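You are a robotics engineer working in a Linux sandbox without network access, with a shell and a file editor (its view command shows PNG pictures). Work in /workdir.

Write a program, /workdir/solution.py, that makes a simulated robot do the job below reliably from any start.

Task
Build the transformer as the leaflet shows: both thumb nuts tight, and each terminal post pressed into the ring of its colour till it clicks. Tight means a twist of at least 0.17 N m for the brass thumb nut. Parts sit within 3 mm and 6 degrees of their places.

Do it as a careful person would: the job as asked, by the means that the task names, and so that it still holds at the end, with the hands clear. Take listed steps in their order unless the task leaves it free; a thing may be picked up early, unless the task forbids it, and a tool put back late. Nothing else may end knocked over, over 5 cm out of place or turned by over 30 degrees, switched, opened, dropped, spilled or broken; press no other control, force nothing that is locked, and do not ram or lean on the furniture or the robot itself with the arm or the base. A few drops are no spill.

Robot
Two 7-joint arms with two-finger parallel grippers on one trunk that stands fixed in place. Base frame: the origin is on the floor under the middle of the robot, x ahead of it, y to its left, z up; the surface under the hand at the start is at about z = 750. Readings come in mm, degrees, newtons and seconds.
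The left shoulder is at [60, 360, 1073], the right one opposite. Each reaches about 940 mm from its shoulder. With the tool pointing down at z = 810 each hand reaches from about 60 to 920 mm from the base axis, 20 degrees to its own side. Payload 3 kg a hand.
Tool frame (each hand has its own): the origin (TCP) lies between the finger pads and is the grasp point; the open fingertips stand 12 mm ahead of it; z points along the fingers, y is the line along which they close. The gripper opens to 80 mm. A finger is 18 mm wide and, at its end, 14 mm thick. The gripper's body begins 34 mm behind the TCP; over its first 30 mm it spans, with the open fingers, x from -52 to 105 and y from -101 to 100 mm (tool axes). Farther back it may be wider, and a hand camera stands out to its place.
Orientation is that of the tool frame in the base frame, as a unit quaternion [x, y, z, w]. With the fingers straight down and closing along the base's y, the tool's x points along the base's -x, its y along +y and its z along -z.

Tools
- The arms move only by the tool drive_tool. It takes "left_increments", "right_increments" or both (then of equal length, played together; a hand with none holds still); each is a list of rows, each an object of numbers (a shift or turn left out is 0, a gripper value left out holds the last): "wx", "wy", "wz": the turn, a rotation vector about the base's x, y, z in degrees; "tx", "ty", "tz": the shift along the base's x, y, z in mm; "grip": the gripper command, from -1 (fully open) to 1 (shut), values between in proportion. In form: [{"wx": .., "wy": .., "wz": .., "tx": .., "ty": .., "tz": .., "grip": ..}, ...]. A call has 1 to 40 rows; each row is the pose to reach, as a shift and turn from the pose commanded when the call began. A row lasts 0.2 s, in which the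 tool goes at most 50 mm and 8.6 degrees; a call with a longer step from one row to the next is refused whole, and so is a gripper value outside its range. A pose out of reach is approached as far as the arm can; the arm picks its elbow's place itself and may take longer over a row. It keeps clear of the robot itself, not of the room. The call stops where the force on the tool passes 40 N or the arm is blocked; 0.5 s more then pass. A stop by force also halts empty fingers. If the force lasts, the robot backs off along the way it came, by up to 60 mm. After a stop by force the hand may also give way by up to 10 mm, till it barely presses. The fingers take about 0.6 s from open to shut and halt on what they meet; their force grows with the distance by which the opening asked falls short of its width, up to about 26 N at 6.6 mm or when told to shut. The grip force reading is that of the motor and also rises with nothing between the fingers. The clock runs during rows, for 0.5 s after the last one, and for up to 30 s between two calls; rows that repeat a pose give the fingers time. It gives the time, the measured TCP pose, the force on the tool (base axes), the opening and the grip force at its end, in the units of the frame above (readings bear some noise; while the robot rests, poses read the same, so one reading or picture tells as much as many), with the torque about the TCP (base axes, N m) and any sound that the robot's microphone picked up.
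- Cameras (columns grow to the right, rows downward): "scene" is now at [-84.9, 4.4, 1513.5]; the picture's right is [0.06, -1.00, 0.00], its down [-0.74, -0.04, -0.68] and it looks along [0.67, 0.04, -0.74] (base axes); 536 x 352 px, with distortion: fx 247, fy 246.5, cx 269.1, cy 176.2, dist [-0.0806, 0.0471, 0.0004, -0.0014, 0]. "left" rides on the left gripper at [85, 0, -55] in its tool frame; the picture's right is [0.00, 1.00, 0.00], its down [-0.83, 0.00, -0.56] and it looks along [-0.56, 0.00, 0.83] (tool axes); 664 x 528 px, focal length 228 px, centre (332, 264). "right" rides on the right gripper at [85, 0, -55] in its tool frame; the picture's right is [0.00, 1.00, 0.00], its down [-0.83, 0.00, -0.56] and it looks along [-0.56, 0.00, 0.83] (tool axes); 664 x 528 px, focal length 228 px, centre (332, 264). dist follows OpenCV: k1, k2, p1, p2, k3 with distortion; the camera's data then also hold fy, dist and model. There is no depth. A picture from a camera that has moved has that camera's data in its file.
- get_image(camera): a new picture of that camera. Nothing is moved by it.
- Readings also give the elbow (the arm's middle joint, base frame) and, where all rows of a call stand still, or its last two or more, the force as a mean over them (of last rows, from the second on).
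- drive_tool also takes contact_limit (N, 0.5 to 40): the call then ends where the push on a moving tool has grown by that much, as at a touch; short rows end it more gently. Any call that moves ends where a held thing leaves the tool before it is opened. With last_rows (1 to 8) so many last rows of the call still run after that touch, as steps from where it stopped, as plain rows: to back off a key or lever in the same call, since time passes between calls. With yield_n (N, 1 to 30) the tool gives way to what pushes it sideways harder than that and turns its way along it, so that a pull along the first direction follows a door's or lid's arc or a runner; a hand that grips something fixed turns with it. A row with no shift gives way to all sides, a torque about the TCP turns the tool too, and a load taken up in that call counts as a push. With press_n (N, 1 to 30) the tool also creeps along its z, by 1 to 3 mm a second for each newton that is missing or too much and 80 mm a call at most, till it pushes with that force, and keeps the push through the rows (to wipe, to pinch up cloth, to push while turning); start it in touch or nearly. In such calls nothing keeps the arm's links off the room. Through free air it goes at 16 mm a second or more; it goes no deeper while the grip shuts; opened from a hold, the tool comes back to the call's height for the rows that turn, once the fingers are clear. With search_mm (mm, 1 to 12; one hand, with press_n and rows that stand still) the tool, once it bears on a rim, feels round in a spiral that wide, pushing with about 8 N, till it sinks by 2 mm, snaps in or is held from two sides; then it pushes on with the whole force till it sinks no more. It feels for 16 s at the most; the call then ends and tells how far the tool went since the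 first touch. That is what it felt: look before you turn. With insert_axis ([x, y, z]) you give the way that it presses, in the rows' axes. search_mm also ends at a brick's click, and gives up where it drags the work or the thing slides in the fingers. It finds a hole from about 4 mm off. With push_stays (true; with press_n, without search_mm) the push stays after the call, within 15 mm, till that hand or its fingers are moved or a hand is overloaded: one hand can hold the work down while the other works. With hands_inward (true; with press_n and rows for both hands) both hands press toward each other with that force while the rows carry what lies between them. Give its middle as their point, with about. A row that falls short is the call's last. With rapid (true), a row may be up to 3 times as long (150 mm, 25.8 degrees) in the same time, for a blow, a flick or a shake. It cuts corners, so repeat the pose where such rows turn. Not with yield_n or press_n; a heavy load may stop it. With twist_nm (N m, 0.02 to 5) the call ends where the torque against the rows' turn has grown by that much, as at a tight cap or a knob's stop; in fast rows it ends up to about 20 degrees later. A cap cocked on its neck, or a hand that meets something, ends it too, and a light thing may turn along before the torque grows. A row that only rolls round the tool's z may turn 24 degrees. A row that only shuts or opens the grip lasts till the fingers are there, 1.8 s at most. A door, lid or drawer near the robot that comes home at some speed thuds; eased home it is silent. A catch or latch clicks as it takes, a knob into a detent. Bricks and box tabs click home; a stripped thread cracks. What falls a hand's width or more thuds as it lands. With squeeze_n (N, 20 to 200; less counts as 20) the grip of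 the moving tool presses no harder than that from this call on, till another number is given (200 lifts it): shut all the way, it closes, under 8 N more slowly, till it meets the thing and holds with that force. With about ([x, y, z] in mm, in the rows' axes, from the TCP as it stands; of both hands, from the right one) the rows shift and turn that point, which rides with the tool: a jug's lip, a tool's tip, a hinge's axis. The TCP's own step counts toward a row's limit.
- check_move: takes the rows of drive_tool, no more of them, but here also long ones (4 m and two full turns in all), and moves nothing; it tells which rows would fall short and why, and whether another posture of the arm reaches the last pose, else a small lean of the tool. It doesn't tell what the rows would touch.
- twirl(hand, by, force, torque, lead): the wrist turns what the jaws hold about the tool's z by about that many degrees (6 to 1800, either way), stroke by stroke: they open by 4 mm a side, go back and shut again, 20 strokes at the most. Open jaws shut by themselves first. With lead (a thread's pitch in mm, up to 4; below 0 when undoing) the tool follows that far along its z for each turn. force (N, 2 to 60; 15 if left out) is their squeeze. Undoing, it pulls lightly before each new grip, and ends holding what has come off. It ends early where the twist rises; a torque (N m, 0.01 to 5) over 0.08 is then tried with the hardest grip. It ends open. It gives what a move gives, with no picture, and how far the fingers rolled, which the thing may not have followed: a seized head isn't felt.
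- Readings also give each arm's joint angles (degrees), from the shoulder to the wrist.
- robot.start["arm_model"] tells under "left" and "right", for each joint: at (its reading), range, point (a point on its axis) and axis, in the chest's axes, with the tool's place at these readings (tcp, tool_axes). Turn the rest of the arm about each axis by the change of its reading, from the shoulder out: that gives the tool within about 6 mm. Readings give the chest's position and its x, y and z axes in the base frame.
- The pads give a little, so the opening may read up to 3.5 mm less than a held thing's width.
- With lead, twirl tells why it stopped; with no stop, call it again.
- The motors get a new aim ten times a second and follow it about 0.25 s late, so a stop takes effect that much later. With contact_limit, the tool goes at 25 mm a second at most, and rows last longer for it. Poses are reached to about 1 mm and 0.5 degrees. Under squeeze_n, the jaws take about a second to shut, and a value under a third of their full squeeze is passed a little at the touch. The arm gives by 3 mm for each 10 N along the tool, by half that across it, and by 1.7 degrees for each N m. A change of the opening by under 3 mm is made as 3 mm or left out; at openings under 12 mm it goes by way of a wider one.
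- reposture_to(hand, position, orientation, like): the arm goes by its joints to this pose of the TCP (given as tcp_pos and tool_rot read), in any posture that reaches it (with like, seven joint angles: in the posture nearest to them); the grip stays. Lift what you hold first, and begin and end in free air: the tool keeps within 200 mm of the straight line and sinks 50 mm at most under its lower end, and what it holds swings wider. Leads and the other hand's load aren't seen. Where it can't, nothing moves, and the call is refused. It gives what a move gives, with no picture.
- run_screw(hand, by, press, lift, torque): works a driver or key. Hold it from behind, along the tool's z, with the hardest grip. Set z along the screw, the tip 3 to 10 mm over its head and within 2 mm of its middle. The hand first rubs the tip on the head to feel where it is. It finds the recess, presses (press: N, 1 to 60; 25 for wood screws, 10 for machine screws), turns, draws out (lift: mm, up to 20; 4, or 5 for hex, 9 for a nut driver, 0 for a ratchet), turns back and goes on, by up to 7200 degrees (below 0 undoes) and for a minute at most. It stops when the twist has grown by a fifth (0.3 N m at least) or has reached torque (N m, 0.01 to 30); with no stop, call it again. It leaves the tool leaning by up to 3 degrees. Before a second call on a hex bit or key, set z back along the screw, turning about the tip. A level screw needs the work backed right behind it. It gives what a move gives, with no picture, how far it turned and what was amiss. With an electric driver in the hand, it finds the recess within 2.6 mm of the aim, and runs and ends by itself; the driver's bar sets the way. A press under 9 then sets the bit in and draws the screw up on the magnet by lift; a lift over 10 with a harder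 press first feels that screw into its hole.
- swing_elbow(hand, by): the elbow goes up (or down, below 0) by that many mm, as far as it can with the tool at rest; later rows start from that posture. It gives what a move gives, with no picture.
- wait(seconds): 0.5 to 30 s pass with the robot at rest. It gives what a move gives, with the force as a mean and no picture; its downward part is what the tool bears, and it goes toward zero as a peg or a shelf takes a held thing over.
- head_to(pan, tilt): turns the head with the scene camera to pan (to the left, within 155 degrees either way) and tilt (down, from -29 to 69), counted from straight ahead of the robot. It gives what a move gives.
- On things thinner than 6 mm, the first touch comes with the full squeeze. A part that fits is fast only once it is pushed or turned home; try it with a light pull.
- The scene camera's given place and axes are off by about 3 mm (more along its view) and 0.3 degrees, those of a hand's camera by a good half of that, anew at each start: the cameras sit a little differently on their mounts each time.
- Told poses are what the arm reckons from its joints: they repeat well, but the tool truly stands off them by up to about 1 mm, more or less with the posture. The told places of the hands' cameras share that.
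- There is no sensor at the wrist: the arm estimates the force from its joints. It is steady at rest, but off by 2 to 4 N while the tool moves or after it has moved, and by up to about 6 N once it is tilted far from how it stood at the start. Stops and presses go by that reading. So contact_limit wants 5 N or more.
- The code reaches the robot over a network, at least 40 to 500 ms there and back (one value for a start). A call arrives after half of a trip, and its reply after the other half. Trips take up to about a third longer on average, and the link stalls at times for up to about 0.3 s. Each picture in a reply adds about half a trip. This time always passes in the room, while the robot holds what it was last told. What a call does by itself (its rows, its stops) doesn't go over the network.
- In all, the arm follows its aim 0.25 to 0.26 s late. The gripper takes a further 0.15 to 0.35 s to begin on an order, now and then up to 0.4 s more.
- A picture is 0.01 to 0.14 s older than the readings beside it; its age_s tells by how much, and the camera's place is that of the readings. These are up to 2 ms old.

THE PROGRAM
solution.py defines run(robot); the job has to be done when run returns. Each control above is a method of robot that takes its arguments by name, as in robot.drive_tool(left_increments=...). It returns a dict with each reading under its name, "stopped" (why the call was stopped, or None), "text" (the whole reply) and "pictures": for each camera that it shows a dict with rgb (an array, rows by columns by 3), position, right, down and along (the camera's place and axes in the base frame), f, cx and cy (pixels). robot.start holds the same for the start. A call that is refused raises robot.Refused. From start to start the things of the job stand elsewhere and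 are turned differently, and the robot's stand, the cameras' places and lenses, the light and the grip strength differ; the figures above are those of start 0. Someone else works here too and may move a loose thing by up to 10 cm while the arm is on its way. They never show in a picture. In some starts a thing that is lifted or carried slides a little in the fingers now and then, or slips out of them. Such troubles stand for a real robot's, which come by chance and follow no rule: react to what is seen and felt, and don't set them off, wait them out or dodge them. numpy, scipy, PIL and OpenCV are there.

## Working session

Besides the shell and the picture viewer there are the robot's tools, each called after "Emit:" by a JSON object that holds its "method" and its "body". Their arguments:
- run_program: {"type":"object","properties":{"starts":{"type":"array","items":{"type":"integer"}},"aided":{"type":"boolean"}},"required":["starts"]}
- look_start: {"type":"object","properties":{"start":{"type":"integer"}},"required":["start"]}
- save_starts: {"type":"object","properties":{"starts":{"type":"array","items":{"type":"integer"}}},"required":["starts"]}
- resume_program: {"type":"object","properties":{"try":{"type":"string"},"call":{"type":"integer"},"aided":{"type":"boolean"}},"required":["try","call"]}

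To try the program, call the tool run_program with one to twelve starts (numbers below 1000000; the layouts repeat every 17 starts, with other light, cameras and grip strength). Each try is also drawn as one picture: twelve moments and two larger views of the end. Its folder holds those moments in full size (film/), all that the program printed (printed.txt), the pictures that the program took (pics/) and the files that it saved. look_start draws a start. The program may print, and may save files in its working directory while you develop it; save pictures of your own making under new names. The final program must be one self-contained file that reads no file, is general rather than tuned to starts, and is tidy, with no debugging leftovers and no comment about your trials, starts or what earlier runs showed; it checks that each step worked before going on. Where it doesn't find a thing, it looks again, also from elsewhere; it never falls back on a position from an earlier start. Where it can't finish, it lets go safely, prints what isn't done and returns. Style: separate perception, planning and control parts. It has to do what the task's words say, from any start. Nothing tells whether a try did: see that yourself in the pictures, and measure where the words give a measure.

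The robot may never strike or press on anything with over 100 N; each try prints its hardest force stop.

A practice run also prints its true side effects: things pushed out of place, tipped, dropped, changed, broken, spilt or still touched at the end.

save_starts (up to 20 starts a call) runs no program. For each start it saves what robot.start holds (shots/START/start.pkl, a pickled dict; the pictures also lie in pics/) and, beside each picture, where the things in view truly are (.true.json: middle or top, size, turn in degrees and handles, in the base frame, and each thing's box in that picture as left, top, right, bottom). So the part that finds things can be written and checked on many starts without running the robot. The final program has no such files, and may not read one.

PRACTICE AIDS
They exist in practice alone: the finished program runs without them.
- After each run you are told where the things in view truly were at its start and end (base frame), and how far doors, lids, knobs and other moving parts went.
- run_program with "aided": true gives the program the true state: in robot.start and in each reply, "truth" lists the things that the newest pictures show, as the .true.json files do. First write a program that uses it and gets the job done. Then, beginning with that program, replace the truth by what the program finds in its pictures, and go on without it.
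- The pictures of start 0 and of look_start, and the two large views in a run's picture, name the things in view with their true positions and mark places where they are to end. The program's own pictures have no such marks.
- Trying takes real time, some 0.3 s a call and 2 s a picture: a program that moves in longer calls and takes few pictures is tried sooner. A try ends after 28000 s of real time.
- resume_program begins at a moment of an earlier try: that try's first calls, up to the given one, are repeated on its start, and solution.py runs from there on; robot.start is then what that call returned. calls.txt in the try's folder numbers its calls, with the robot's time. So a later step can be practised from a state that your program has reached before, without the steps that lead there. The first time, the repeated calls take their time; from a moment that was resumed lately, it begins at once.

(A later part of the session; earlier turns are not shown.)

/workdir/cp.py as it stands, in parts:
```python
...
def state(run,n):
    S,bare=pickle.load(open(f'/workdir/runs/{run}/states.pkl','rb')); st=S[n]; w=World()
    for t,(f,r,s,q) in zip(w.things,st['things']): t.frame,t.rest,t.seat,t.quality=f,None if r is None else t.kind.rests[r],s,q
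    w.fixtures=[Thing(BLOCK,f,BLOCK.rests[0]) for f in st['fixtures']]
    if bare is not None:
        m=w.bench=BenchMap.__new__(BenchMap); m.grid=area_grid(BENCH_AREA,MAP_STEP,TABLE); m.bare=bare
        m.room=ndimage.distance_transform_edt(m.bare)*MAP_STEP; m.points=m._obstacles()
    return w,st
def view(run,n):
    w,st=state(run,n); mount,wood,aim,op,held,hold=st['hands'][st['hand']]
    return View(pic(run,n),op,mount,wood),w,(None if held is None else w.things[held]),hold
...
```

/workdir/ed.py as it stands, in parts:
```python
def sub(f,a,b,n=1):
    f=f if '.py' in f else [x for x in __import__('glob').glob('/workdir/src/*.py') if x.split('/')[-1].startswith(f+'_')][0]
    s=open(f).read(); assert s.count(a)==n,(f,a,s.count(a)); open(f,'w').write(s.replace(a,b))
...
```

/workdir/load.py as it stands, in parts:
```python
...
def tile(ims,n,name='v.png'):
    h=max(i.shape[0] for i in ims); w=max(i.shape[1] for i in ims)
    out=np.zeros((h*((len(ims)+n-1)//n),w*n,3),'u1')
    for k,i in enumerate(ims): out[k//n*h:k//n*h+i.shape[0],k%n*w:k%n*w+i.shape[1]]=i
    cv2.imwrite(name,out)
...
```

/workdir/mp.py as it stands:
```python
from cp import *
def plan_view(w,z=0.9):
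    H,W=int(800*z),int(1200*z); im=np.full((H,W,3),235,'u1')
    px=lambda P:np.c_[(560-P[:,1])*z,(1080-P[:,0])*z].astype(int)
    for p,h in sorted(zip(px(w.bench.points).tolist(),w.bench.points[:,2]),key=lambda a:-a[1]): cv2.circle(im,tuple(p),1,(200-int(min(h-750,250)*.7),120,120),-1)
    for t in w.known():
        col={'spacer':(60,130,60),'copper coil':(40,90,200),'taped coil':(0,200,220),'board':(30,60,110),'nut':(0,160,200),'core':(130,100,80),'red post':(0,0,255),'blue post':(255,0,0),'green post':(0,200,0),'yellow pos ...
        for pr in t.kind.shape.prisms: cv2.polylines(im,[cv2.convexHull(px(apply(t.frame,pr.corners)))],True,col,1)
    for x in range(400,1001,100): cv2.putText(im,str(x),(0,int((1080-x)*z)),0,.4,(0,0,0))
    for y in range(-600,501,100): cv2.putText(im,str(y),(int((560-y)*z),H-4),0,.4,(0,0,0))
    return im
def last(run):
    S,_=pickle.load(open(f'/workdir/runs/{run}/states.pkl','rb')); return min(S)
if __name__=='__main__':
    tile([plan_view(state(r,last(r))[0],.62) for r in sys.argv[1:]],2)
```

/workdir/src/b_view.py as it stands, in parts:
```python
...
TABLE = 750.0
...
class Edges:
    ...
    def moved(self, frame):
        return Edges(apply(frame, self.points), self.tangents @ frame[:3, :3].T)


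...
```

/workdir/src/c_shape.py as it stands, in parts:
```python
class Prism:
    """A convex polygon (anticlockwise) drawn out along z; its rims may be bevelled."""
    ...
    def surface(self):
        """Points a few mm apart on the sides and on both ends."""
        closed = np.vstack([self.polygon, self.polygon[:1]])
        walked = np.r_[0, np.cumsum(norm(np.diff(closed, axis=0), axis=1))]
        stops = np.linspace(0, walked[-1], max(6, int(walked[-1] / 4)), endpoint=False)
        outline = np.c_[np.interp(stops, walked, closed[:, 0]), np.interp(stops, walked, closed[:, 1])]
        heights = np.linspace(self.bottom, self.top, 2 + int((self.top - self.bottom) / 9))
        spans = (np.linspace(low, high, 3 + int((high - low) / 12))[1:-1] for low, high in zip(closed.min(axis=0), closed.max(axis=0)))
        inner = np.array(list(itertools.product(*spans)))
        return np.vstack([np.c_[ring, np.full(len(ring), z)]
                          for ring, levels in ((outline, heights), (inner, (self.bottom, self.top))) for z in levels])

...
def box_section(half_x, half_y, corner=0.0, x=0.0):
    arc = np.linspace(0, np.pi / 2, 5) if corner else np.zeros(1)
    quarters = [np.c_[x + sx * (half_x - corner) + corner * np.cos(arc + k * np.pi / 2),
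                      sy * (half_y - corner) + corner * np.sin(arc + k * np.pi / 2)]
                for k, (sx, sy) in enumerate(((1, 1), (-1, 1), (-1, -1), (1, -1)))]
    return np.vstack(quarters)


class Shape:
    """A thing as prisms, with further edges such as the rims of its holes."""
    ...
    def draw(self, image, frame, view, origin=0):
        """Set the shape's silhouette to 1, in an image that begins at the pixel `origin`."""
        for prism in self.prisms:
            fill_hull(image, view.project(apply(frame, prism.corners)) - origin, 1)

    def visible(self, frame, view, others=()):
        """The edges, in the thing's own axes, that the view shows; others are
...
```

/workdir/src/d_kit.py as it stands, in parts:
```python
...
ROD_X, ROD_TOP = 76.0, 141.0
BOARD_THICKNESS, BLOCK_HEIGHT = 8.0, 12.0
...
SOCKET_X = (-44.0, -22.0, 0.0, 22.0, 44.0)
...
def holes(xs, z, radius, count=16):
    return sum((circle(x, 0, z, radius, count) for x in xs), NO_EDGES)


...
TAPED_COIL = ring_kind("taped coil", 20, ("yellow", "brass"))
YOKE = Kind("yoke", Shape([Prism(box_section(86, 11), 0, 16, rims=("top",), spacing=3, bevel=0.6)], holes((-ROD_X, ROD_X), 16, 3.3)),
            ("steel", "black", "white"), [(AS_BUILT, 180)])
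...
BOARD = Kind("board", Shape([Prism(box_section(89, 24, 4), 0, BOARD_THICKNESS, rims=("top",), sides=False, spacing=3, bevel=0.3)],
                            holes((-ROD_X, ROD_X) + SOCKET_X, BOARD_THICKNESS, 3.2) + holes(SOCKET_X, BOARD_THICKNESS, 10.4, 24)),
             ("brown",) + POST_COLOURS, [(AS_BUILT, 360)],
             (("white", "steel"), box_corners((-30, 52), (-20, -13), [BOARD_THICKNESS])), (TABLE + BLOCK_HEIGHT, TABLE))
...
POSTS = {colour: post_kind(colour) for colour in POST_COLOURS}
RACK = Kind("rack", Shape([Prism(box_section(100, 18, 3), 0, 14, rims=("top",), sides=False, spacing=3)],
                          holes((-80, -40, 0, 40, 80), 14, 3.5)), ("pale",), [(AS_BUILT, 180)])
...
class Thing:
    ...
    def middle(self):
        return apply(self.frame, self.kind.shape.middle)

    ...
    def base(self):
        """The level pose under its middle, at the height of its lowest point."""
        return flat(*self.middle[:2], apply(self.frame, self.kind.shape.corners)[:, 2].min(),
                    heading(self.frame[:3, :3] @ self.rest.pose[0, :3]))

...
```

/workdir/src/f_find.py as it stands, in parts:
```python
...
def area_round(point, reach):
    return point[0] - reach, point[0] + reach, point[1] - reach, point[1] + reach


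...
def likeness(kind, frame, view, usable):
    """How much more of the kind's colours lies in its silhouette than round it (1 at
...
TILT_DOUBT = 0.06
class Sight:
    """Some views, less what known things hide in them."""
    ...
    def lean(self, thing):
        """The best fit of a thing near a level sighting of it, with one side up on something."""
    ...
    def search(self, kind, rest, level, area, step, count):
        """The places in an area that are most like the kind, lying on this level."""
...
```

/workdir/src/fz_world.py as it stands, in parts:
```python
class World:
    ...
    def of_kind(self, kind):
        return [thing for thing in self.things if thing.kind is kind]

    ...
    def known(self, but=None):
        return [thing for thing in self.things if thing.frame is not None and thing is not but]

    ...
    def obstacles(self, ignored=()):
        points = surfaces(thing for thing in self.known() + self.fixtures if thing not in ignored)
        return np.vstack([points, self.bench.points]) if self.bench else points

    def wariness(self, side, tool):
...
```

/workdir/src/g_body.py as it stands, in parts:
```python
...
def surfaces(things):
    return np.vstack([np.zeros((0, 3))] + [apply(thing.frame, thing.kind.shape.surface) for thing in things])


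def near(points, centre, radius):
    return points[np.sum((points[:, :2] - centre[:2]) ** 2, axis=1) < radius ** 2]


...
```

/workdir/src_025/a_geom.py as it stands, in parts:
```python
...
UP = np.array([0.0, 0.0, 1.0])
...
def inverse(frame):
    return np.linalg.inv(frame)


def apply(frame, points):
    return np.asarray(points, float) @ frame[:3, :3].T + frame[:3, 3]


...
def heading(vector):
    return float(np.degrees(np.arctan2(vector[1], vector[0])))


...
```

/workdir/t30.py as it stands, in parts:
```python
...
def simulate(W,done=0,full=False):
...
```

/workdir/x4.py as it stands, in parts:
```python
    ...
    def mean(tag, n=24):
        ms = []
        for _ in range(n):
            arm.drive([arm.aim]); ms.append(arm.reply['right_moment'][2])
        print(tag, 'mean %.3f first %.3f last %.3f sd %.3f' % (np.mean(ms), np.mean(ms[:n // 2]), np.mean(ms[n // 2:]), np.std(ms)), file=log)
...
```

```bash
cd /workdir && cat src/o_build*; cat dev.py stress.py
```

```text
# ----------------------------------------------------------------------------
# The job
# ----------------------------------------------------------------------------

SURVEY_SPOTS = {1: ((500, 380), (760, 380), (740, 110), (500, 110)), -1: ((500, -440), (760, -440), (740, -160), (500, -160))}
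SURVEY_SHIFTS, SURVEY_HEIGHT = ((0, 0), (-70, 90), (-40, -70)), 980.0
TRIES_A_STEP = 30


class Builder:
    """Works through the leaflet with one hand at a time."""

    def __init__(self, robot):
        self.world = World()
        self.hands = {1: Hand(robot, "left", self.world), -1: Hand(robot, "right", self.world)}
        self.working = self.hands[1]
        self.seats, self.post_seats = leaflet_seats(), []
        self.shifts = itertools.cycle(SURVEY_SHIFTS)
        self.core_seen, self.doubt = False, None

    def hand(self, side):
        """The hand of one side, once the other is out of its way."""
        self.working = self.hands[-side]
        self.working.park()
        self.working = self.hands[side]
        return self.working

    def look_over(self, point):
        return self.hand(1 if point[1] > -30 else -1).look_over(point)

    def get_ready(self):
        for hand in self.hands.values():
            self.working = hand
            hand.go_through(pose((450, hand.side * 400, 1050), hand_down(180)), opening=FULL_OPENING)
            hand.calibrate()
            hand.go_through(hand.home)
            hand.home_joints = hand.joints
        for _ in SURVEY_SHIFTS:
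            self.survey()
            if not self.world.missing():
                break

    def survey(self):
        """Look over the whole bench, each time from other spots."""
        views, shift = [], next(self.shifts)
        self.working.park()
        for side, spots in SURVEY_SPOTS.items():
            hand = self.hand(side)
            for spot in spots:
                hand.go_through(pose((*np.add(spot, shift), SURVEY_HEIGHT), hand_down(180)), opening=FULL_OPENING)
                views.append(hand.look())
            hand.go_through(hand.home)
        self.world.survey(views)

    def look_round(self, point):
        """Look at a point from up to three sides, till all things are accounted for. Returns the views."""
        views, aside = [], np.r_[next(self.shifts), 0] / 2
        for shift in ((0, 0, 0), (70, 110, 0), (70, -110, 0)):
            views.append(self.look_over(point + aside + shift))
            self.world.review(views, point)
            if not self.world.missing():
                break
        return views

    def find_again(self, thing):
        """Look for a missing thing: all over the bench, where it was lost, and on other things there."""
        self.survey()
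        if thing.frame is None and thing.lost_at is not None:
            views = self.look_round(thing.lost_at)
            if thing.frame is None:
                self.world.find_perched(thing, views)

    def locate_core(self):
        core = self.world.core
        if core.frame is None:
            self.survey()
        self.core_seen = core.frame is not None and self.world.find_core(self.look_over(core.middle + (0, next(self.shifts)[1], 0)))
        if not self.core_seen:
            raise Trouble("the core is not to be seen")

    def advance(self, seat):
        """Make one move toward filling a seat."""
        for thing in self.world.of_kind(seat.kind):
            if thing.frame is None:
                self.find_again(thing)
        parts = [thing for thing in self.world.loose() if thing.kind is seat.kind]
        plan = next_move(self.world, parts, seat)
        if not plan:
            self.survey()
            raise Trouble(f"there is no way to get at a {seat.kind.name}")
        hand = self.hand(plan.side)
        if not hand.reach_for(plan.thing, plan.grip):
            return
        if plan.trail:
            hand.drag(plan.thing, plan.trail)
            return
        hand.take(plan.thing)
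        if plan.spot is not None:
            hand.set_down(plan.spot)
        else:
            cost, yaw = Planner(self.world, plan.thing, seat).seating(hand.side, hand.hold, plan.grip.width)
            if cost == np.inf:
                raise Trouble(f"the {seat.kind.name} cannot be put on as it is held")
            (hand.plug_in if seat.on_board else hand.screw_on if seat.kind is NUT else hand.slip_on)(seat, yaw)

    def secure(self, seat):
        side, yaw = Planner(self.world, seat.part, seat).pressing()
        self.hand(side).press_home(seat, yaw)

    def tighten(self, seat, fully):
        grip = fitting_grips(NUT, NUT.rests[0])[0]
        planner = Planner(self.world, seat.part, seat)
        ways = {side: planner.seating(side, grip.hold, NUT_OPENING) for side in self.hands}
        side = min(ways, key=lambda side: ways[side][0] + 15 * (side != self.working.side))
        if ways[side][0] == np.inf:
            raise Trouble(f"neither hand can get at {seat}")
        self.hand(side).tighten(seat, grip.hold, ways[side][1], fully)

    def read_rings(self):
        view = self.look_over(self.world.board.middle + (0, next(self.shifts)[1] / 2, 0))
        if not self.world.follow_core(view):
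            raise Lost(self.world.core)
        colours = self.world.ring_colours(view)
        if not colours:
            raise Trouble("the colours of the board's rings are not to be made out")
        self.post_seats = [Seat(POSTS[colour], x, BOARD_THICKNESS, BOARD_THICKNESS + PIN_LENGTH) for colour, x in zip(colours, SOCKET_X)]

    def steps_left(self):
        """What is still to do, in its order, as (words, action, arguments)."""
        def filling(seats):
            for seat in seats:
                if not seat.filled:
                    yield f"put on {seat}", self.advance, (seat,)
                elif not seat.firm:
                    yield f"press home {seat}", self.secure, (seat,)

        if self.world.bench is None:
            yield "look over the bench", self.get_ready, ()
        if not self.core_seen:
            yield "find the core", self.locate_core, ()
        yield from filling(self.seats)
        first, second = self.seats[-2:]
        if not second.snug:
            yield f"turn down {second}", self.tighten, (second, False)
        for seat in (first, second):
            if not seat.tight:
                yield f"tighten {seat}", self.tighten, (seat, True)
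        if not self.post_seats:
            yield "put the posts into their rings", self.read_rings, ()
        yield from filling(self.post_seats)

    def note(self, trouble):
        """Take in what a trouble means; the clearing up comes before the next step."""
        hand, lost = self.working, getattr(trouble, "thing", None)
        self.doubt = hand.tool[:3, 3] if lost is None else lost.middle
        if lost is self.world.core:
            self.core_seen = False
        elif lost:
            lost.lose(self.doubt)
            return
        if not hand.dropped:
            self.world.mishaps.append((hand.side, getattr(trouble, "target", hand.aim)))

    def empty_hand(self):
        hand = self.working
        hand.back_out()
        if hand.held:
            hand.set_down(Planner(self.world, hand.held, None).free_spot(hand.side, hand.grip))

    def clear_up(self):
        self.empty_hand()
        if self.world.bench is not None:
            self.look_round(self.doubt)
        self.doubt = None

    def build(self):
        """Do step after step, and clear up after each trouble. Returns the last trouble if it has to give up."""
        tries, trouble = collections.Counter(), None
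        while step := next(self.steps_left(), None):
            words, action, arguments = step
            if tries[words] >= TRIES_A_STEP:
                return trouble or f"no progress in trying to {words}"
            tries[words] += 1
            try:
                if self.doubt is None:
                    action(*arguments)
                else:
                    self.clear_up()
            except Exception as caught:
                trouble = caught
                self.note(trouble)
        return None

    def stand_down(self):
        """Put down what is held, and take both hands clear of the work."""
        for _ in range(3):
            try:
                if self.doubt is not None:
                    self.empty_hand()
                return self.working.park()
            except Exception as trouble:
                self.note(trouble)
        return None


def run(robot):
    builder = Builder(robot)
    trouble = builder.build()
    builder.stand_down()
    if trouble:
        print(f"Stopped: {trouble}. Not done:", "; ".join(words for words, *_ in builder.steps_left()))
    else:
        print("The transformer is built: both nuts are tight and all five posts have clicked home.")


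# ---- development logging (not part of the final program)
import pickle, time, traceback
np.set_printoptions(precision=1, suppress=True, linewidth=200)
_LOG = open('log.txt', 'w', buffering=1)
_N = [0]; _TR = []
def _log(*a): print(*a, file=_LOG)
class _Robot:
    def __init__(s, r): s.r, s.start, s.Refused = r, r.start, r.Refused
    def __getattr__(s, k):
        def call(**kw):
            rep = getattr(s.r, k)(**kw); _N[0] += 1
            if k == 'check_move':
                if 'short' in rep['text']: _log(f'  #{_N[0]} check', rep['text'][:200])
                return rep
            if k == 'get_image':
                _log(f'  #{_N[0]} image', kw['camera'])
                _TR[:] = rep.get('truth', [])
                return rep
            h = kw.get('hand') or ('left' if 'left_increments' in kw else 'right')
            rows = kw.get(h + '_increments', [])
            o = {a: b for a, b in kw.items() if a not in ('hand', h + '_increments', 'insert_axis')}
            extra = [l[:150] for l in rep['text'].split('\n') if l and not re.match(r'(left|right|chest|head|time|stopped|stops so)', l)]
            if 'time' in rep:
                _log(f'  #{_N[0]} t{rep["time"]:.0f} {h[0]}', k if k != 'drive_tool' else f'{len(rows)}r', o or '', np.array(rep[h + '_tcp_pos']), 'F', np.array(rep[h + '_contact_force']), 'op', rep[h + '_opening'],
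                     ('STOP ' + rep['stopped'].split('; the comm')[0][:130]) if rep['stopped'] else '', *extra)
            return rep
        return call
def _wrap(cls, name, before=None, after=None):
    f = getattr(cls, name)
    def g(*a, **k):
        if before: _log(before(*a, **k))
        r = f(*a, **k)
        if after: _log(after(r, *a, **k))
        return r
    setattr(cls, name, g)
def _true(kind, middle):
    ts = [t for t in _TR if kind.name.split()[-1] in t['name'] and kind.name.split()[0] in t['name']]
    if not ts: return ''
    t = min(ts, key=lambda t: norm(t['centre'] - middle))
    return f" TRUE{np.array(t['centre']) - middle} tilt{t.get('tilt')}"
def _mid(kind, frame): return apply(frame, (kind.shape.corners.min(0) + kind.shape.corners.max(0)) / 2)
def _vs(w):
    off = []
    for t in _TR:
        ds = [norm(_mid(k.kind, k.frame) - t['centre']) for k in w.known() if k.kind.name.split()[-1] in t['name']]
        if re.search('spacer|coil|yoke|sleeve|board|nut|post', t['name']) and min(ds, default=99) > 5: off.append((t['name'], t['centre'], t.get('tilt')))
    return f'OFF{off}' if off else ''
def _tilt(t): return angle_between(t.frame[:3, :3] @ t.rest.pose[2, :3], UP)
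def _fr(f): return f'{f[:3,3]} {heading(f[:,0]):.1f}' if f is not None else 'None'
_wrap(World, 'follow', after=lambda r, w, t, v, reach, *a: ' block' if t.kind is BLOCK else f' follow {t.kind.name} {reach:.0f} {r} q{t.quality:.2f} {_fr(t.base)} rest{t.kind.rests.index(t.rest)}' + f' TILTED{_tilt(t):.0f}' * t.tilted + _true(t.kind, _mid(t.kind, t.frame)))
_wrap(World, 'follow_core', after=lambda r, w, *a: f' core {r} q{w.core.quality:.2f} {_fr(w.core.frame)}')
_wrap(World, 'height_seen', after=lambda r, w, seat, *a: f' seen_on q{seat.part.quality:.2f} {r if r is None else round(r,1)}')
_wrap(Hand, 'tighten', before=lambda h, s, *a: f'TIGHTEN {h.name} {s.x} {a[1]} fully={int(a[2])}')
_wrap(Hand, 'press_home', before=lambda h, s, *a: f'PRESS')
_wrap(Hand, 'resists', after=lambda r, *a: f' resists {r}')
_wrap(World, 'review', after=lambda r, w, *a: f' review missing {[t.kind.name for t in w.missing()]} ' + _vs(w))
_wrap(World, 'find_perched', after=lambda r, w, t, *a: f' perched {t.kind.name} q{t.quality:.2f} {_fr(t.frame)}')
_wrap(Builder, 'clear_up', before=lambda b: f'CLEAR {b.doubt}')
_wrap(World, 'survey', after=lambda r, w, *a: 'SURVEY ' + '; '.join(f'{t.kind.name} q{t.quality:.2f}' for t in w.things if t.frame is None or t.quality < 0.6) + f' missing {[t.kind.name for t in w.missing()]}')
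_wrap(World, 'ring_colours', after=lambda r, *a: f' rings {r}')
_wrap(Arm, 'settle', after=lambda r, a, t, *x: f' settled err {a.tool[:3,3]-t[:3,3]} off {r}')
_wrap(Hand, 'height_over', after=lambda r, h, s: f' height {r:.1f} (seat {s.height} entry {s.entry})')
_wrap(Hand, 'reach_for', before=lambda h, t, g: f'TAKE {h.name} {t.kind.name} {_fr(t.base)} ' + (f'TOUCH {g.along}' if isinstance(g, Touch) else f'yaw{g.yaw} l{g.lean} s{g.skew} r{g.roll} a{g.along} g{g.gap} '))
_wrap(Hand, 'drag', before=lambda h, t, tr: f'DRAG to {_fr(tr[-1][1])}')
_wrap(Hand, 'set_down', before=lambda h, b, *a: f'DOWN {_fr(b)}')
_wrap(Hand, 'bring_over', before=lambda h, s, y: f'OVER x{s.x} yaw{y}')
_hs = hold_seen
def hold_seen(kind, hold, view):
    r = _hs(kind, hold, view)
    _log(f' hold q{r[1]:.2f} {r[0][:3,3]} d{r[0][:3,3]-hold[:3,3]} {to_rotvec(r[0][:3,:3]@hold[:3,:3].T)}' + _true(kind, _mid(kind, view.tool @ r[0]))); return r
_T = Trouble.__init__
def _ti(s, m): _log('TROUBLE', m); Exception.__init__(s, m)
Trouble.__init__ = _ti
_B = []
def _dump(b):
    w = b.world; ix = lambda t: None if t is None else w.things.index(t)
    return dict(things=[(t.frame, t.rest and t.kind.rests.index(t.rest), t.seat, t.quality) for t in w.things], fixtures=[t.frame for t in w.fixtures],
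                bench=None, parts=[(ix(s.part), s.side, s.firm, s.snug, s.tight) for s in b.seats + b.post_seats],
                hands={k: (h.mount, h.wood, h.aim, h.opening, ix(h.held), h.hold) for k, h in b.hands.items()})
_STATES = {}
_look = Arm.look
def _lk(a):
    v = _look(a); _STATES[_N[0]] = dict(_dump(_B[0]), hand=a.side); return v
Arm.look = _lk
_adv = Builder.advance
def _advance(b, seat):
    _log(f'ADVANCE after #{_N[0]} {seat}'); _STATES[-_N[0]] = _dump(b); _adv(b, seat)
Builder.advance = _advance
_init = Builder.__init__
RESUME = None
def _bi(b, robot):
    _init(b, robot); _B.append(b)
    if RESUME:
        import base64, zlib
        n, st, bare = pickle.loads(zlib.decompress(base64.b64decode(RESUME))); w = b.world; _N[0] = n
        for t, (f, r, s, q) in zip(w.things, st['things']): t.frame, t.rest, t.seat, t.quality = f, None if r is None else t.kind.rests[r], s, q
        w.fixtures = [Thing(BLOCK, f, BLOCK.rests[0]) for f in st['fixtures']]
        m = w.bench = BenchMap.__new__(BenchMap); m.grid = area_grid(BENCH_AREA, MAP_STEP, TABLE); m.bare = bare
        m.room = ndimage.distance_transform_edt(m.bare) * MAP_STEP; m.points = m._obstacles()
        if len(st['parts']) > len(b.seats): b.post_seats = [Seat(POSTS[c], x, 8, 18) for c, x in zip(POST_COLOURS, SOCKET_X)]
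        b.core_seen = True
        for s, p in zip(b.seats + b.post_seats, st['parts']): s.part = None if p[0] is None else w.things[p[0]]; s.side, s.firm, s.snug, s.tight = p[1:]
        for k, h in b.hands.items(): h.mount, h.wood, h.aim = st['hands'][k][:3]
Builder.__init__ = _bi
_note = Builder.note
def _nt(b, t):
    if not isinstance(t, Trouble): _log('TROUBLE EXC', ''.join(traceback.format_exception(type(t), t, t.__traceback__))[-900:])
    _note(b, t)
Builder.note = _nt
_run = run
def run(robot):
    try: _run(_Robot(robot))
    except Exception: _log(traceback.format_exc()); print(traceback.format_exc()[-300:])
    finally: pickle.dump((_STATES, _B[0].world.bench and _B[0].world.bench.bare), open('states.pkl', 'wb'))


# ---- development stress test: lets things fall on their way (not part of the final program)
_CHANCE = dict(spacer=.3, coil=.4, yoke=.8, sleeve=.6, board=.8, nut=.6, post=.3)
_RNG, _DONE = [], collections.Counter()
_gt = Arm.go_through
def _go_through(a, *way, **k):
    if not _RNG: _RNG.append(np.random.default_rng(int(abs(a.robot.start['right_tcp_pos'][0] * 10 + a.robot.start['left_tcp_pos'][1] * 1000))))
    held = getattr(a, 'held', None)
    if held and k.get('step') == 45 and not _DONE[id(held)] and len(way) > 4:
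        _DONE[id(held)] += 1
        if _RNG[0].random() < _CHANCE[held.kind.name.split()[-1]]:
            poses = subdivide(a.aim, way, 45, 8)[:36]
            cut = int(_RNG[0].integers(2, max(3, min(len(poses) - 4, 12))))
            poses = list(itertools.takewhile(lambda p: distance(p, a.aim)[1] < 170, poses[:cut + 3]))
            rows = a._rows(poses)
            for r in list(rows.values())[0][-3:]: r['grip'] = float(1 - 2 * min(a.opening + 14, 80) / 80)
            _log(f'STRESS drop {held.kind.name}')
            a._read(a.robot.drive_tool(**rows)); a.aim = a.tool
            a.set_opening(0)
            raise Trouble('the held thing left the tool')
    return _gt(a, *way, **k)
Arm.go_through = _go_through
```

```bash
cd /workdir && cat ed.py cp.py ev lg t36.py t30.py; cp -r src src_027
```

```text
def sub(f,a,b,n=1):
    f=f if '.py' in f else [x for x in __import__('glob').glob('/workdir/src/*.py') if x.split('/')[-1].startswith(f+'_')][0]
    s=open(f).read(); assert s.count(a)==n,(f,a,s.count(a)); open(f,'w').write(s.replace(a,b))
def cut(f,a,b,new):
    "replace from a up to (not including) b; b=None: to the end"
    f=f if '.py' in f else [x for x in __import__('glob').glob('/workdir/src/*.py') if x.split('/')[-1].startswith(f+'_')][0]
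    s=open(f).read(); assert s.count(a)==1,(f,a,s.count(a)); i=s.index(a); j=len(s) if b is None else s.index(b,i+1); open(f,'w').write(s[:i]+new+s[j:])
from load import *
import os
def pic(run,n):
    "n: number of the call in log.txt"
    imgs=[(int(m.group(1)),m.group(2)) for m in re.finditer(r'#(\d+) image (\w+)',open(f'/workdir/runs/{run}/log.txt').read())]
    fs=[f for f in sorted(glob.glob(f'/workdir/runs/{run}/pics/*.png')) if not os.path.basename(f).startswith('000')]
    if len(fs)!=len(imgs): fs=fs[len(fs)-len(imgs):]
    f=fs[[i for i,_ in imgs].index(n)]
    p=json.load(open(f[:-4]+'.json')); p['rgb']=cv2.imread(f)[:,:,::-1]
    return p
def state(run,n):
    S,bare=pickle.load(open(f'/workdir/runs/{run}/states.pkl','rb')); st=S[n]; w=World()
    for t,(f,r,s,q) in zip(w.things,st['things']): t.frame,t.rest,t.seat,t.quality=f,None if r is None else t.kind.rests[r],s,q
    w.fixtures=[Thing(BLOCK,f,BLOCK.rests[0]) for f in st['fixtures']]
    if bare is not None:
        m=w.bench=BenchMap.__new__(BenchMap); m.grid=area_grid(BENCH_AREA,MAP_STEP,TABLE); m.bare=bare
        m.room=ndimage.distance_transform_edt(m.bare)*MAP_STEP; m.points=m._obstacles()
    return w,st
def view(run,n):
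    w,st=state(run,n); mount,wood,aim,op,held,hold=st['hands'][st['hand']]
    return View(pic(run,n),op,mount,wood),w,(None if held is None else w.things[held]),hold
def crop(p,box=(150,60,514,400),z=1.5):
    return cv2.resize(gam(p['rgb'][box[1]:box[3],box[0]:box[2],::-1]),None,fx=z,fy=z,interpolation=cv2.INTER_CUBIC)[::-1,::-1]
if __name__=='__main__':
    ns=sys.argv[2:]; tile([crop(pic(sys.argv[1],int(n)),z=1.2 if len(ns)>4 else 1.7) for n in ns],3 if len(ns)>4 else 2)
#!/bin/bash
# ev run : the eventful lines of a log
grep -E -A${2:-0} "STRESS|TROUBLE|perched|TILTED|SURVEY|OFF|False|STOP.*(40 N|left the|blocked)|rest[12]" runs/$1/log.txt | grep -v "^--" | sed -e 's/TROUBLE the held thing left the tool//' -e 's/  */ /g' | grep -v '^$' | cut -c1-170 | uniq
#!/bin/bash
# lg run : the log less plain moves
grep -v -E "^  #[0-9]+ (image|t[0-9]+ [lr] [0-9]+r +(\{'contact_limit': 14.0\} )?\[[^]]*\] F \[[^]]*\] op [0-9.]+ $)" runs/$1/log.txt | cut -c1-${2:-230}
from t30 import *
import time
for run,n,true in (('026_start10',443,(750,-159,754)),('026_start11',428,(692,-348,758)),('026_start11',507,(711,-346,758)),('025_start1',357,(790,-182,757))):
    v,w,_,_=view(run,n); t0=time.time()
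    for t in w.loose():
        if t.perched and t is not w.board: t.frame=None
    ok=w.follow(w.board,v,121); b=w.board; w.follow(w.fixtures[0],v,120)
    print(run,n,ok,f'q{b.quality:.2f} err{b.middle-true-(0,0,4)} tilt {angle_between(b.frame[:3,2],UP):.1f} base {b.base[2,3]:.1f} yaw {heading(b.base[:,0]):.0f}',f'{time.time()-t0:.1f}s',simulate(w))
from mp import *
import time,os
def simulate(W,done=0,full=False):
    out=[]
    seats=leaflet_seats()+[Seat(POSTS[c],x,8,18) for c,x in zip(POST_COLOURS,SOCKET_X)]
    for seat in seats:
        c=[t for t in W.of_kind(seat.kind) if t.seat is None and t.frame is not None]
        if not c: continue
        txt=seat.kind.name[:3]+':'; t0=time.time()
        for k in range(8):
            p=next_move(W,c,seat)
            if not p: txt+='NONE'; W.build_in(c[0],seat,0); break
            txt+='' if p.thing in c else '!'+p.thing.kind.name[:3]; g=p.grip; sd='LR'[p.side<0]
            d=f'T{g.along}' if isinstance(g,Touch) else (f'y{g.yaw}' if seat.on_board and g.yaw%180 else '')+(f'l{g.lean:.0f}' if g.lean else '')+(f's{g.skew:.0f}' if g.skew else '')+(f'a{g.along:.0f}' if g.along else '')+(f'r{g.roll:.0f}' if g.roll else '')+(f'g{g.gap:.0f}' if g.gap<7 else '')
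            if p.spot is not None: txt+=f'{sd}{d}>'; p.thing.frame=p.spot@p.thing.rest.pose
            elif p.trail: txt+=f'{sd}{d}~{len(p.trail)*15-15}>'; p.thing.frame=p.trail[-1][1]@p.thing.rest.pose
            else:
                txt+=f'{sd}{d}'+(f'({p.cost:.0f})' if p.cost>25 else ''); W.build_in(p.thing,seat,0); break
        else: txt+='LOOP'; W.build_in(c[0],seat,0)
        out.append(txt+(f'[{time.time()-t0:.0f}s]' if time.time()-t0>5 else ''))
        if seat.kind is BOARD and not full: break
    return ' '.join(o for o in out if not re.fullmatch(r'...:[LR](l-15|l-50)?(>[LR](l-50)?)?',o))
def first(run):
    S,_=pickle.load(open(f'/workdir/runs/{run}/states.pkl','rb')); return max(k for k in S if k<0)
if __name__=='__main__':
    for r in sys.argv[1:]: print(r,simulate(state(r,first(r))[0],full=True),flush=True)
```

```bash
cd /workdir && for r in 027_start10 027_start13 027_start2 026_start14 026_start8 026_start11 027_start15 027_start16 027_start11; do echo $r; grep -n "TILTED" runs/$r/log.txt | cut -c1-150 | head -6; done
```

```text
027_start10
417: follow yoke 147 True q0.83 [799.1 139.  750. ] 96.8 rest0 TILTED7 TRUE[-0.1 -2.  -9.4] tilt0
423: follow yoke 117 True q0.78 [799.1 138.  750. ] 97.3 rest0 TILTED3 TRUE[-0.1 -1.  -4.1] tilt0
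027_start13
341: follow yoke 117 True q0.82 [788.1  14.1 753.8] 93.4 rest0 TILTED2 TRUE[ 0.9 -5.1 -6.2] tilt0
347: follow yoke 117 True q0.82 [788.4  13.5 753.1] 93.5 rest0 TILTED2 TRUE[ 0.6 -4.5 -5.5] tilt0
495: follow board 121 True q0.81 [ 774.3 -135.2  750. ] -128.8 rest0 TILTED7 TRUE[ 0.7 -1.8  0.3] tilt7
027_start2
306: follow yoke 117 True q0.77 [752.   32.2 750. ] 92.0 rest0 TILTED7 TRUE[ 0.  -1.2 -2.6] tilt0
332: follow yoke 117 True q0.84 [737.6 135.8 750. ] 80.9 rest0 TILTED3 TRUE[-0.6 -0.8 -4.1] tilt0
337: follow yoke 117 True q0.81 [737.3 135.6 750. ] 80.9 rest0 TILTED2 TRUE[-0.3 -0.6 -3.6] tilt0
361: follow yoke 117 True q0.79 [722.9 160.6 750.7] 81.5 rest0 TILTED2 TRUE[-0.9 -2.6 -3.7] tilt0
366: follow yoke 117 True q0.80 [722.9 161.1 751.4] 81.5 rest0 TILTED2 TRUE[-0.9 -3.1 -4.3] tilt0
026_start14
026_start8
026_start11
027_start15
379: follow yoke 147 True q0.78 [779.9 113.5 750. ] 86.9 rest0 TILTED5 TRUE[-0.9 -0.5 -2.4] tilt0
411: follow yoke 117 True q0.76 [731.   88.1 753.9] 87.2 rest0 TILTED5 TRUE[-1.  -0.1 -5.7] tilt0
431: follow yoke 117 True q0.81 [615.9  98.  750.7] 89.8 rest0 TILTED2 TRUE[ 0.1  1.  -4. ] tilt0
436: follow yoke 117 True q0.83 [615.9  98.9 750. ] 89.8 rest0 TILTED3 TRUE[ 0.1  0.1 -3.9] tilt0
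607: follow board 121 True q0.70 [ 703.1 -247.2  750. ] -126.4 rest0 TILTED6 TRUE[-0.1 -0.8  0.3] tilt174
027_start16
413: follow taped coil 63 True q0.82 [685.3  81.2 750. ] 47.6 rest0 TILTED10 TRUE[-1.3  0.8 -0.2] tilt10
465: follow yoke 117 True q0.82 [538.4  15.7 750. ] 152.6 rest0 TILTED5 TRUE[-1.4  0.3 -4.3] tilt0
470: follow yoke 117 True q0.84 [538.7  15.2 750. ] 152.6 rest0 TILTED2 TRUE[-1.7  0.8 -3.7] tilt0
637: follow board 121 True q0.75 [ 743.6 -182.6  750. ] 61.1 rest0 TILTED10 TRUE[-0.6  0.6 -0.1] tilt170
027_start11
516: follow board 121 True q0.72 [ 694.7 -349.1  750. ] -88.4 rest0 TILTED20 TRUE[-0.7  0.1 -0.2] tilt20
```

```bash
cd /workdir && cat load.py mp.py | head -60; cat > t37.py <<'E'
from t30 import *
import time
cases=[('027_start10',417),('027_start10',423),('027_start13',341),('027_start2',306),('027_start2',332),('027_start2',361),('027_start15',379),('027_start15',411),('027_start15',431),('027_start16',465)]
for run,line in cases:
    L=open(f'runs/{run}/log.txt').read().split('\n')
    n=[int(m.group(1)) for l in L[:line] for m in [re.search(r'#(\d+) image',l)] if m][-1]
    v,w,_,_=view(run,n); y=w.of_kind(YOKE)[0]
    s=Sight([v],w.known(y))
    c=s.search(YOKE,YOKE.rests[0],TABLE,area_round(y.middle,120),2.4,5)
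    b=max(c,key=lambda t:t.quality); l=s.lean(b)
    def parts(t):
        col=likeness(YOKE,t.frame,v,s.usable[0])[0]; return f'q{t.quality:.2f} col{col:.2f} sup{(t.quality+TILT_DOUBT*t.tilted)**2/col:.2f} z{t.middle[2]:.1f}'
    print(run,n,'level',parts(b),'| lean',parts(l), f'eye {v.eye}')
for run,n in (('026_start10',443),('026_start11',428),('026_start11',507),('025_start1',357)):
    v,w,_,_=view(run,n); y=w.board
    s=Sight([v],w.known(y))
    c=[x for lv in BOARD.levels for x in s.search(BOARD,BOARD.rests[0],lv,area_round(y.middle,120),2.4,5)]
    b=max(c,key=lambda t:t.quality); l=s.lean(b)
    print(run,n,f'{b.quality:.2f} {l.quality:.2f}')
E
OMP_NUM_THREADS=1 python3 t37.py
```

```text
import glob,pickle,json,sys
for _f in sorted(glob.glob('/workdir/src/*.py')): exec(compile(open(_f).read(),_f,'exec'))
np.set_printoptions(precision=2,suppress=True,linewidth=160)
def gam(im,g=0.7): return (255*(np.clip(im,0,255)/255.)**g).astype('u1')
def draw(view,edges_list,z=4,pad=15,size=None):
    P=[view.project(e.points) for e in edges_list]; A=np.vstack(P)
    lo=np.maximum(np.floor(A.min(0)-pad),0).astype(int); hi=np.minimum(np.ceil(A.max(0)+pad),[664,528]).astype(int)
    if (hi-lo).min()<5: lo=np.array([0,0]);hi=np.array([664,528])
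    if size: z=size/max(hi-lo)
    im=gam(cv2.resize(view.rgb[lo[1]:hi[1],lo[0]:hi[0],::-1],None,fx=z,fy=z,interpolation=cv2.INTER_CUBIC))
    for p,c in zip(P,[(255,0,255),(255,255,0),(0,255,0),(0,0,255)]*9):
        for q in p: cv2.circle(im,tuple(np.clip(np.round(((q-lo+.5)*z-.5)*16),-1e6,1e6).astype(int)),18,c,-1,shift=4)
    return im[::-1,::-1]
def tile(ims,n,name='v.png'):
    h=max(i.shape[0] for i in ims); w=max(i.shape[1] for i in ims)
    out=np.zeros((h*((len(ims)+n-1)//n),w*n,3),'u1')
    for k,i in enumerate(ims): out[k//n*h:k//n*h+i.shape[0],k%n*w:k%n*w+i.shape[1]]=i
    cv2.imwrite(name,out)
def shots(run):
    return [(c,o['tag'],o['pictures'][c],o['read'][c+'_opening'],o) for c,o in pickle.load(open(f'runs/{run}/shots.pkl','rb'))]
from cp import *
def plan_view(w,z=0.9):
    H,W=int(800*z),int(1200*z); im=np.full((H,W,3),235,'u1')
    px=lambda P:np.c_[(560-P[:,1])*z,(1080-P[:,0])*z].astype(int)
    for p,h in sorted(zip(px(w.bench.points).tolist(),w.bench.points[:,2]),key=lambda a:-a[1]): cv2.circle(im,tuple(p),1,(200-int(min(h-750,250)*.7),120,120),-1)
    for t in w.known():
        col={'spacer':(60,130,60),'copper coil':(40,90,200),'taped coil':(0,200,220),'board':(30,60,110),'nut':(0,160,200),'core':(130,100,80),'red post':(0,0,255),'blue post':(255,0,0),'green post':(0,200,0),'yellow post':(0,220,220)}.get(t.kind.name,(40,40,40))
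        for pr in t.kind.shape.prisms: cv2.polylines(im,[cv2.convexHull(px(apply(t.frame,pr.corners)))],True,col,1)
    for x in range(400,1001,100): cv2.putText(im,str(x),(0,int((1080-x)*z)),0,.4,(0,0,0))
    for y in range(-600,501,100): cv2.putText(im,str(y),(int((560-y)*z),H-4),0,.4,(0,0,0))
    return im
def last(run):
    S,_=pickle.load(open(f'/workdir/runs/{run}/states.pkl','rb')); return min(S)
if __name__=='__main__':
    tile([plan_view(state(r,last(r))[0],.62) for r in sys.argv[1:]],2)
027_start10 293 level q0.77 col0.93 sup0.64 z758.0 | lean q0.83 col0.97 sup0.82 z767.4 eye [798.64 204.49 924.54]
027_start10 297 level q0.72 col0.89 sup0.57 z758.0 | lean q0.76 col0.91 sup0.74 z762.4 eye [789.25 221.66 868.81]
027_start13 241 level q0.74 col0.96 sup0.58 z758.0 | lean q0.81 col0.92 sup0.81 z764.2 eye [779.15  64.87 916.45]
027_start2 212 level q0.77 col0.77 sup0.76 z758.0 | lean q0.77 col0.75 sup0.91 z760.7 eye [674.15 151.06 891.24]
027_start2 229 level q0.76 col0.95 sup0.61 z758.0 | lean q0.85 col0.92 sup0.89 z762.1 eye [753.46 220.44 873.55]
027_start2 249 level q0.74 col0.95 sup0.57 z758.0 | lean q0.80 col0.91 sup0.81 z761.7 eye [738.64 243.06 872.74]
027_start15 264 level q0.70 col0.80 sup0.62 z758.0 | lean q0.77 col0.85 sup0.82 z760.7 eye [850.2  205.46 904.77]
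027_start15 285 level q0.74 col0.87 sup0.63 z758.0 | lean q0.74 col0.86 sup0.74 z762.8 eye [736.77 173.31 870.83]
027_start15 302 level q0.74 col0.90 sup0.61 z758.0 | lean q0.81 col0.92 sup0.82 z761.9 eye [614.73  17.55 872.97]
027_start16 327 level q0.79 col0.87 sup0.71 z758.0 | lean q0.82 col0.85 sup0.91 z762.3 eye [614.74 -24.48 876.48]
026_start10 443 0.73 0.84
026_start11 428 0.61 0.83
026_start11 507 0.66 0.79
025_start1 357 0.55 0.80
```

```bash
cd /workdir && cat > t38.py <<'E'
from t30 import *
ims=[]
for run,n in (('027_start10',297),('027_start2',229),('027_start15',302),('027_start16',327)):
    v,w,_,_=view(run,n); y=w.of_kind(YOKE)[0]
    s=Sight([v],w.known(y))
    c=s.search(YOKE,YOKE.rests[0],TABLE,area_round(y.middle,120),2.4,5)
    b=max(c,key=lambda t:t.quality); l=s.lean(b)
    ims.append(draw(v,[YOKE.shape.visible(b.frame,v).moved(b.frame)],size=650))
tile(ims,2)
E
OMP_NUM_THREADS=1 python3 t38.py; grep -h -A12 '"name": "yoke' shots/0/pics/*.true.json | head -30 | tr -d '\n '
```

```text
(no output)
```

View /workdir/v.png

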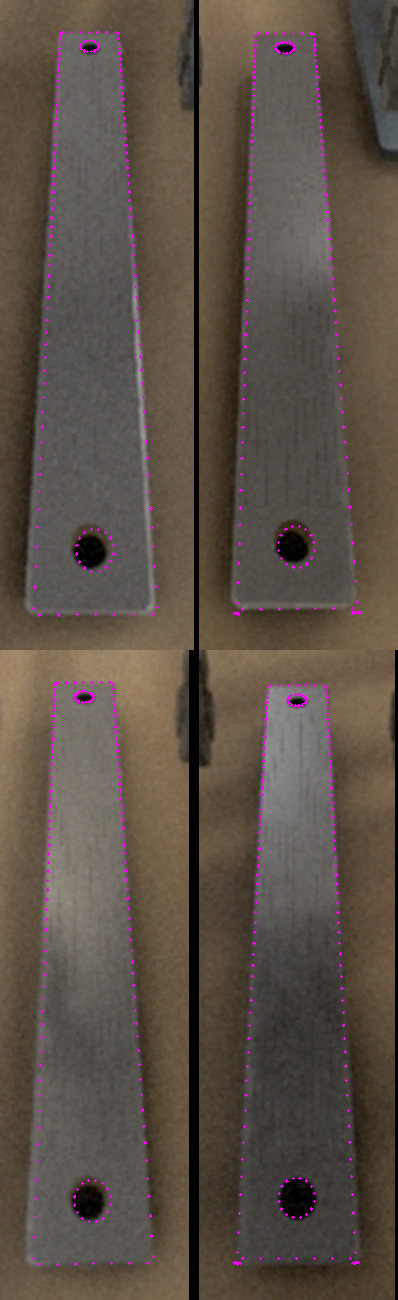

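```bash
cd /workdir && cat > t39.py <<'E'
from t30 import *
cases=[]
for run in sorted(os.listdir('runs')):
    if run[:3] not in ('018','025','026','027'): continue
    L=open(f'runs/{run}/log.txt').read().split('\n'); n=None
    for l in L:
        m=re.search(r'#(\d+) image',l)
        if m: n=int(m.group(1))
        m=re.search(r'follow yoke \d+ True .*? \[(.*?)\] .*TRUE\[(.*?)\] tilt0$',l)
        if m: cases.append((run,n,np.array(m.group(1).split(),float)[:2]+np.array(m.group(2).split(),float)[:2]))
print(len(cases))
data=[(view(r,n)[:2],t) for r,n,t in cases[::2]]
for bev,half in ((0.6,11),(0.3,11),(0.15,11),(0,11)):
    YOKE.shape=Shape([Prism(box_section(86, half), 0, 16, rims=("top",), spacing=3, bevel=bev)], holes((-ROD_X, ROD_X), 16, 3.3))
    R=[]
    for (v,w),true in data:
        y=w.of_kind(YOKE)[0]; s=Sight([v],w.known(y))
        c=s.search(YOKE,YOKE.rests[0],TABLE,area_round(true,120),2.4,2)
        if not c: continue
        b=max(c,key=lambda t:t.quality); l=s.lean(b)
        e=(b.middle[:2]-true)@b.frame[:2,:2]
        R.append((b.quality,l.quality-b.quality,abs(e[0]),abs(e[1])))
    R=np.array(R); print(bev,half,'mean',R.mean(0),'min',R.min(0),'max',R.max(0),(R[:,1]>0).sum(),len(R))
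E
OMP_NUM_THREADS=1 python3 t39.py
```

```text
80
0.6 11 mean [0.78 0.02 1.87 0.55] min [ 0.48 -0.06  0.03  0.  ] max [ 0.92  0.11 29.65  1.23] 27 40
0.3 11 mean [ 0.86 -0.01  1.78  0.42] min [ 0.58 -0.1   0.    0.01] max [ 0.95  0.1  29.51  1.2 ] 4 40
0.15 11 mean [ 0.89 -0.02  1.79  0.36] min [ 0.62 -0.23  0.01  0.  ] max [ 0.97  0.04 30.08  1.09] 2 40
0 11 mean [ 0.89 -0.03  1.85  0.32] min [ 0.61 -0.27  0.01  0.02] max [ 0.97  0.   30.05  0.98] 0 40
```

```bash
cd /workdir && cat > t39b.py <<'E'
from t30 import *
cases=[]
for run in sorted(os.listdir('runs')):
    if run[:3] not in ('018','025','026','027'): continue
    L=open(f'runs/{run}/log.txt').read().split('\n'); n=None
    for l in L:
        m=re.search(r'#(\d+) image',l)
        if m: n=int(m.group(1))
        m=re.search(r'follow board \d+ True .*? \[(.*?)\] .*TRUE\[(.*?)\] tilt0$',l)
        if m: cases.append((run,n,np.array(m.group(1).split(),float)[:2]+np.array(m.group(2).split(),float)[:2]))
print(len(cases))
data=[(view(r,n)[:2],t) for r,n,t in cases]
for bev,rr in ((0.6,10.4),(0.3,10.4),(0.1,10.4),(0.1,10.2),(0.1,10.6)):
    BOARD.shape=Shape([Prism(box_section(89, 24, 4), 0, BOARD_THICKNESS, rims=("top",), sides=False, spacing=3, bevel=bev)],
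                            holes((-ROD_X, ROD_X) + SOCKET_X, BOARD_THICKNESS, 3.2) + holes(SOCKET_X, BOARD_THICKNESS, rr, 24))
    R=[]
    for (v,w),true in data:
        y=w.board; s=Sight([v],w.known(y))
        c=[x for lv in BOARD.levels for x in s.search(BOARD,BOARD.rests[0],lv,area_round(true,120),2.4,2)]
        if not c: continue
        b=max(c,key=lambda t:t.quality); l=s.lean(b)
        e=(b.middle[:2]-true)@b.frame[:2,:2]
        R.append((b.quality,l.quality-b.quality,abs(e[0]),abs(e[1])))
    R=np.array(R); print(bev,rr,'mean',R.mean(0),'min',R.min(0),'max',R.max(0),(R[:,1]>0).sum(),len(R))
E
OMP_NUM_THREADS=1 python3 t39b.py; grep -h "hold q" runs/02[5-7]*/log.txt | awk '{print $2}' | sort | uniq -c | head -20
```

```text
39
0.6 10.4 mean [ 0.87 -0.01  0.4   0.51] min [ 0.81 -0.06  0.    0.11] max [0.92 0.02 1.03 1.38] 6 39
0.3 10.4 mean [ 0.88 -0.    0.46  0.52] min [ 0.83 -0.06  0.02  0.05] max [0.94 0.02 1.32 1.33] 12 39
0.1 10.4 mean [ 0.88 -0.01  0.52  0.55] min [ 0.82 -0.07  0.01  0.03] max [0.93 0.01 1.5  1.32] 6 39
0.1 10.2 mean [ 0.87 -0.01  0.44  0.54] min [ 0.83 -0.07  0.01  0.05] max [0.92 0.02 1.49 1.28] 6 39
0.1 10.6 mean [ 0.85 -0.01  0.54  0.55] min [ 0.77 -0.1   0.    0.04] max [0.9  0.05 1.52 1.36] 5 39
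      1 q0.50
      1 q0.55
      2 q0.56
      1 q0.58
      1 q0.59
      3 q0.62
      3 q0.63
      2 q0.64
      2 q0.65
      3 q0.66
      6 q0.67
      6 q0.68
      4 q0.69
      1 q0.70
      2 q0.71
      3 q0.72
      8 q0.73
      2 q0.74
      7 q0.75
      5 q0.76
```

```bash
cd /workdir && python3 - <<'E'
from ed import *
sub('d',"spacing=3, bevel=0.6)], holes((-ROD_X","spacing=3, bevel=0.1)], holes((-ROD_X")
sub('c',"3 + int((high - low) / 12))[1:-1]","3 + int((high - low) / 7))[1:-1]")
sub('g',"""def near(points""",'''def curtain(thing):
    """Points from the rim of an overhanging thing down to the bench, which keep a hand from under it."""
    rim = apply(thing.frame, thing.kind.shape.prisms[0].rims.points[::3])
    return np.vstack([rim - drop * UP for drop in np.arange(16, rim[:, 2].max() - TABLE, 16)])


def near(points''')
sub('fz',"""        points = surfaces(thing for thing in self.known() + self.fixtures if thing not in ignored)
        return np.vstack([points, self.bench.points]) if self.bench else points
""","""        things = [thing for thing in self.known() + self.fixtures if thing not in ignored]
        points = [surfaces(things)] + [curtain(thing) for thing in things if thing.kind in (YOKE, BOARD) and thing.seat is not None]
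        points = np.vstack(points + [self.bench.points] if self.bench else points)
        return points[points[:, 2] > TABLE + 1]
""")
E
cat > t40.py <<'E'
from t30 import *
w,st=state('027_start11',min(k for k in pickle.load(open('runs/027_start11/states.pkl','rb'))[0]))
print(len(w.obstacles()))
g=w.of_kind(POSTS['green'])[0]; r=w.of_kind(RACK)[0]
print(g.base[:3,3],heading(g.base[:,0]),apply(inverse(r.frame),g.middle),heading((inverse(r.frame)@g.base)[:,0]))
print(simulate(w,full=True))
E
OMP_NUM_THREADS=1 python3 t40.py
```

```text
15410
[ 675.46 -365.21  750.  ] 88.9723624138451 [ 19.63 -24.95   7.24] -0.8112973804021929
gre:NONE
```

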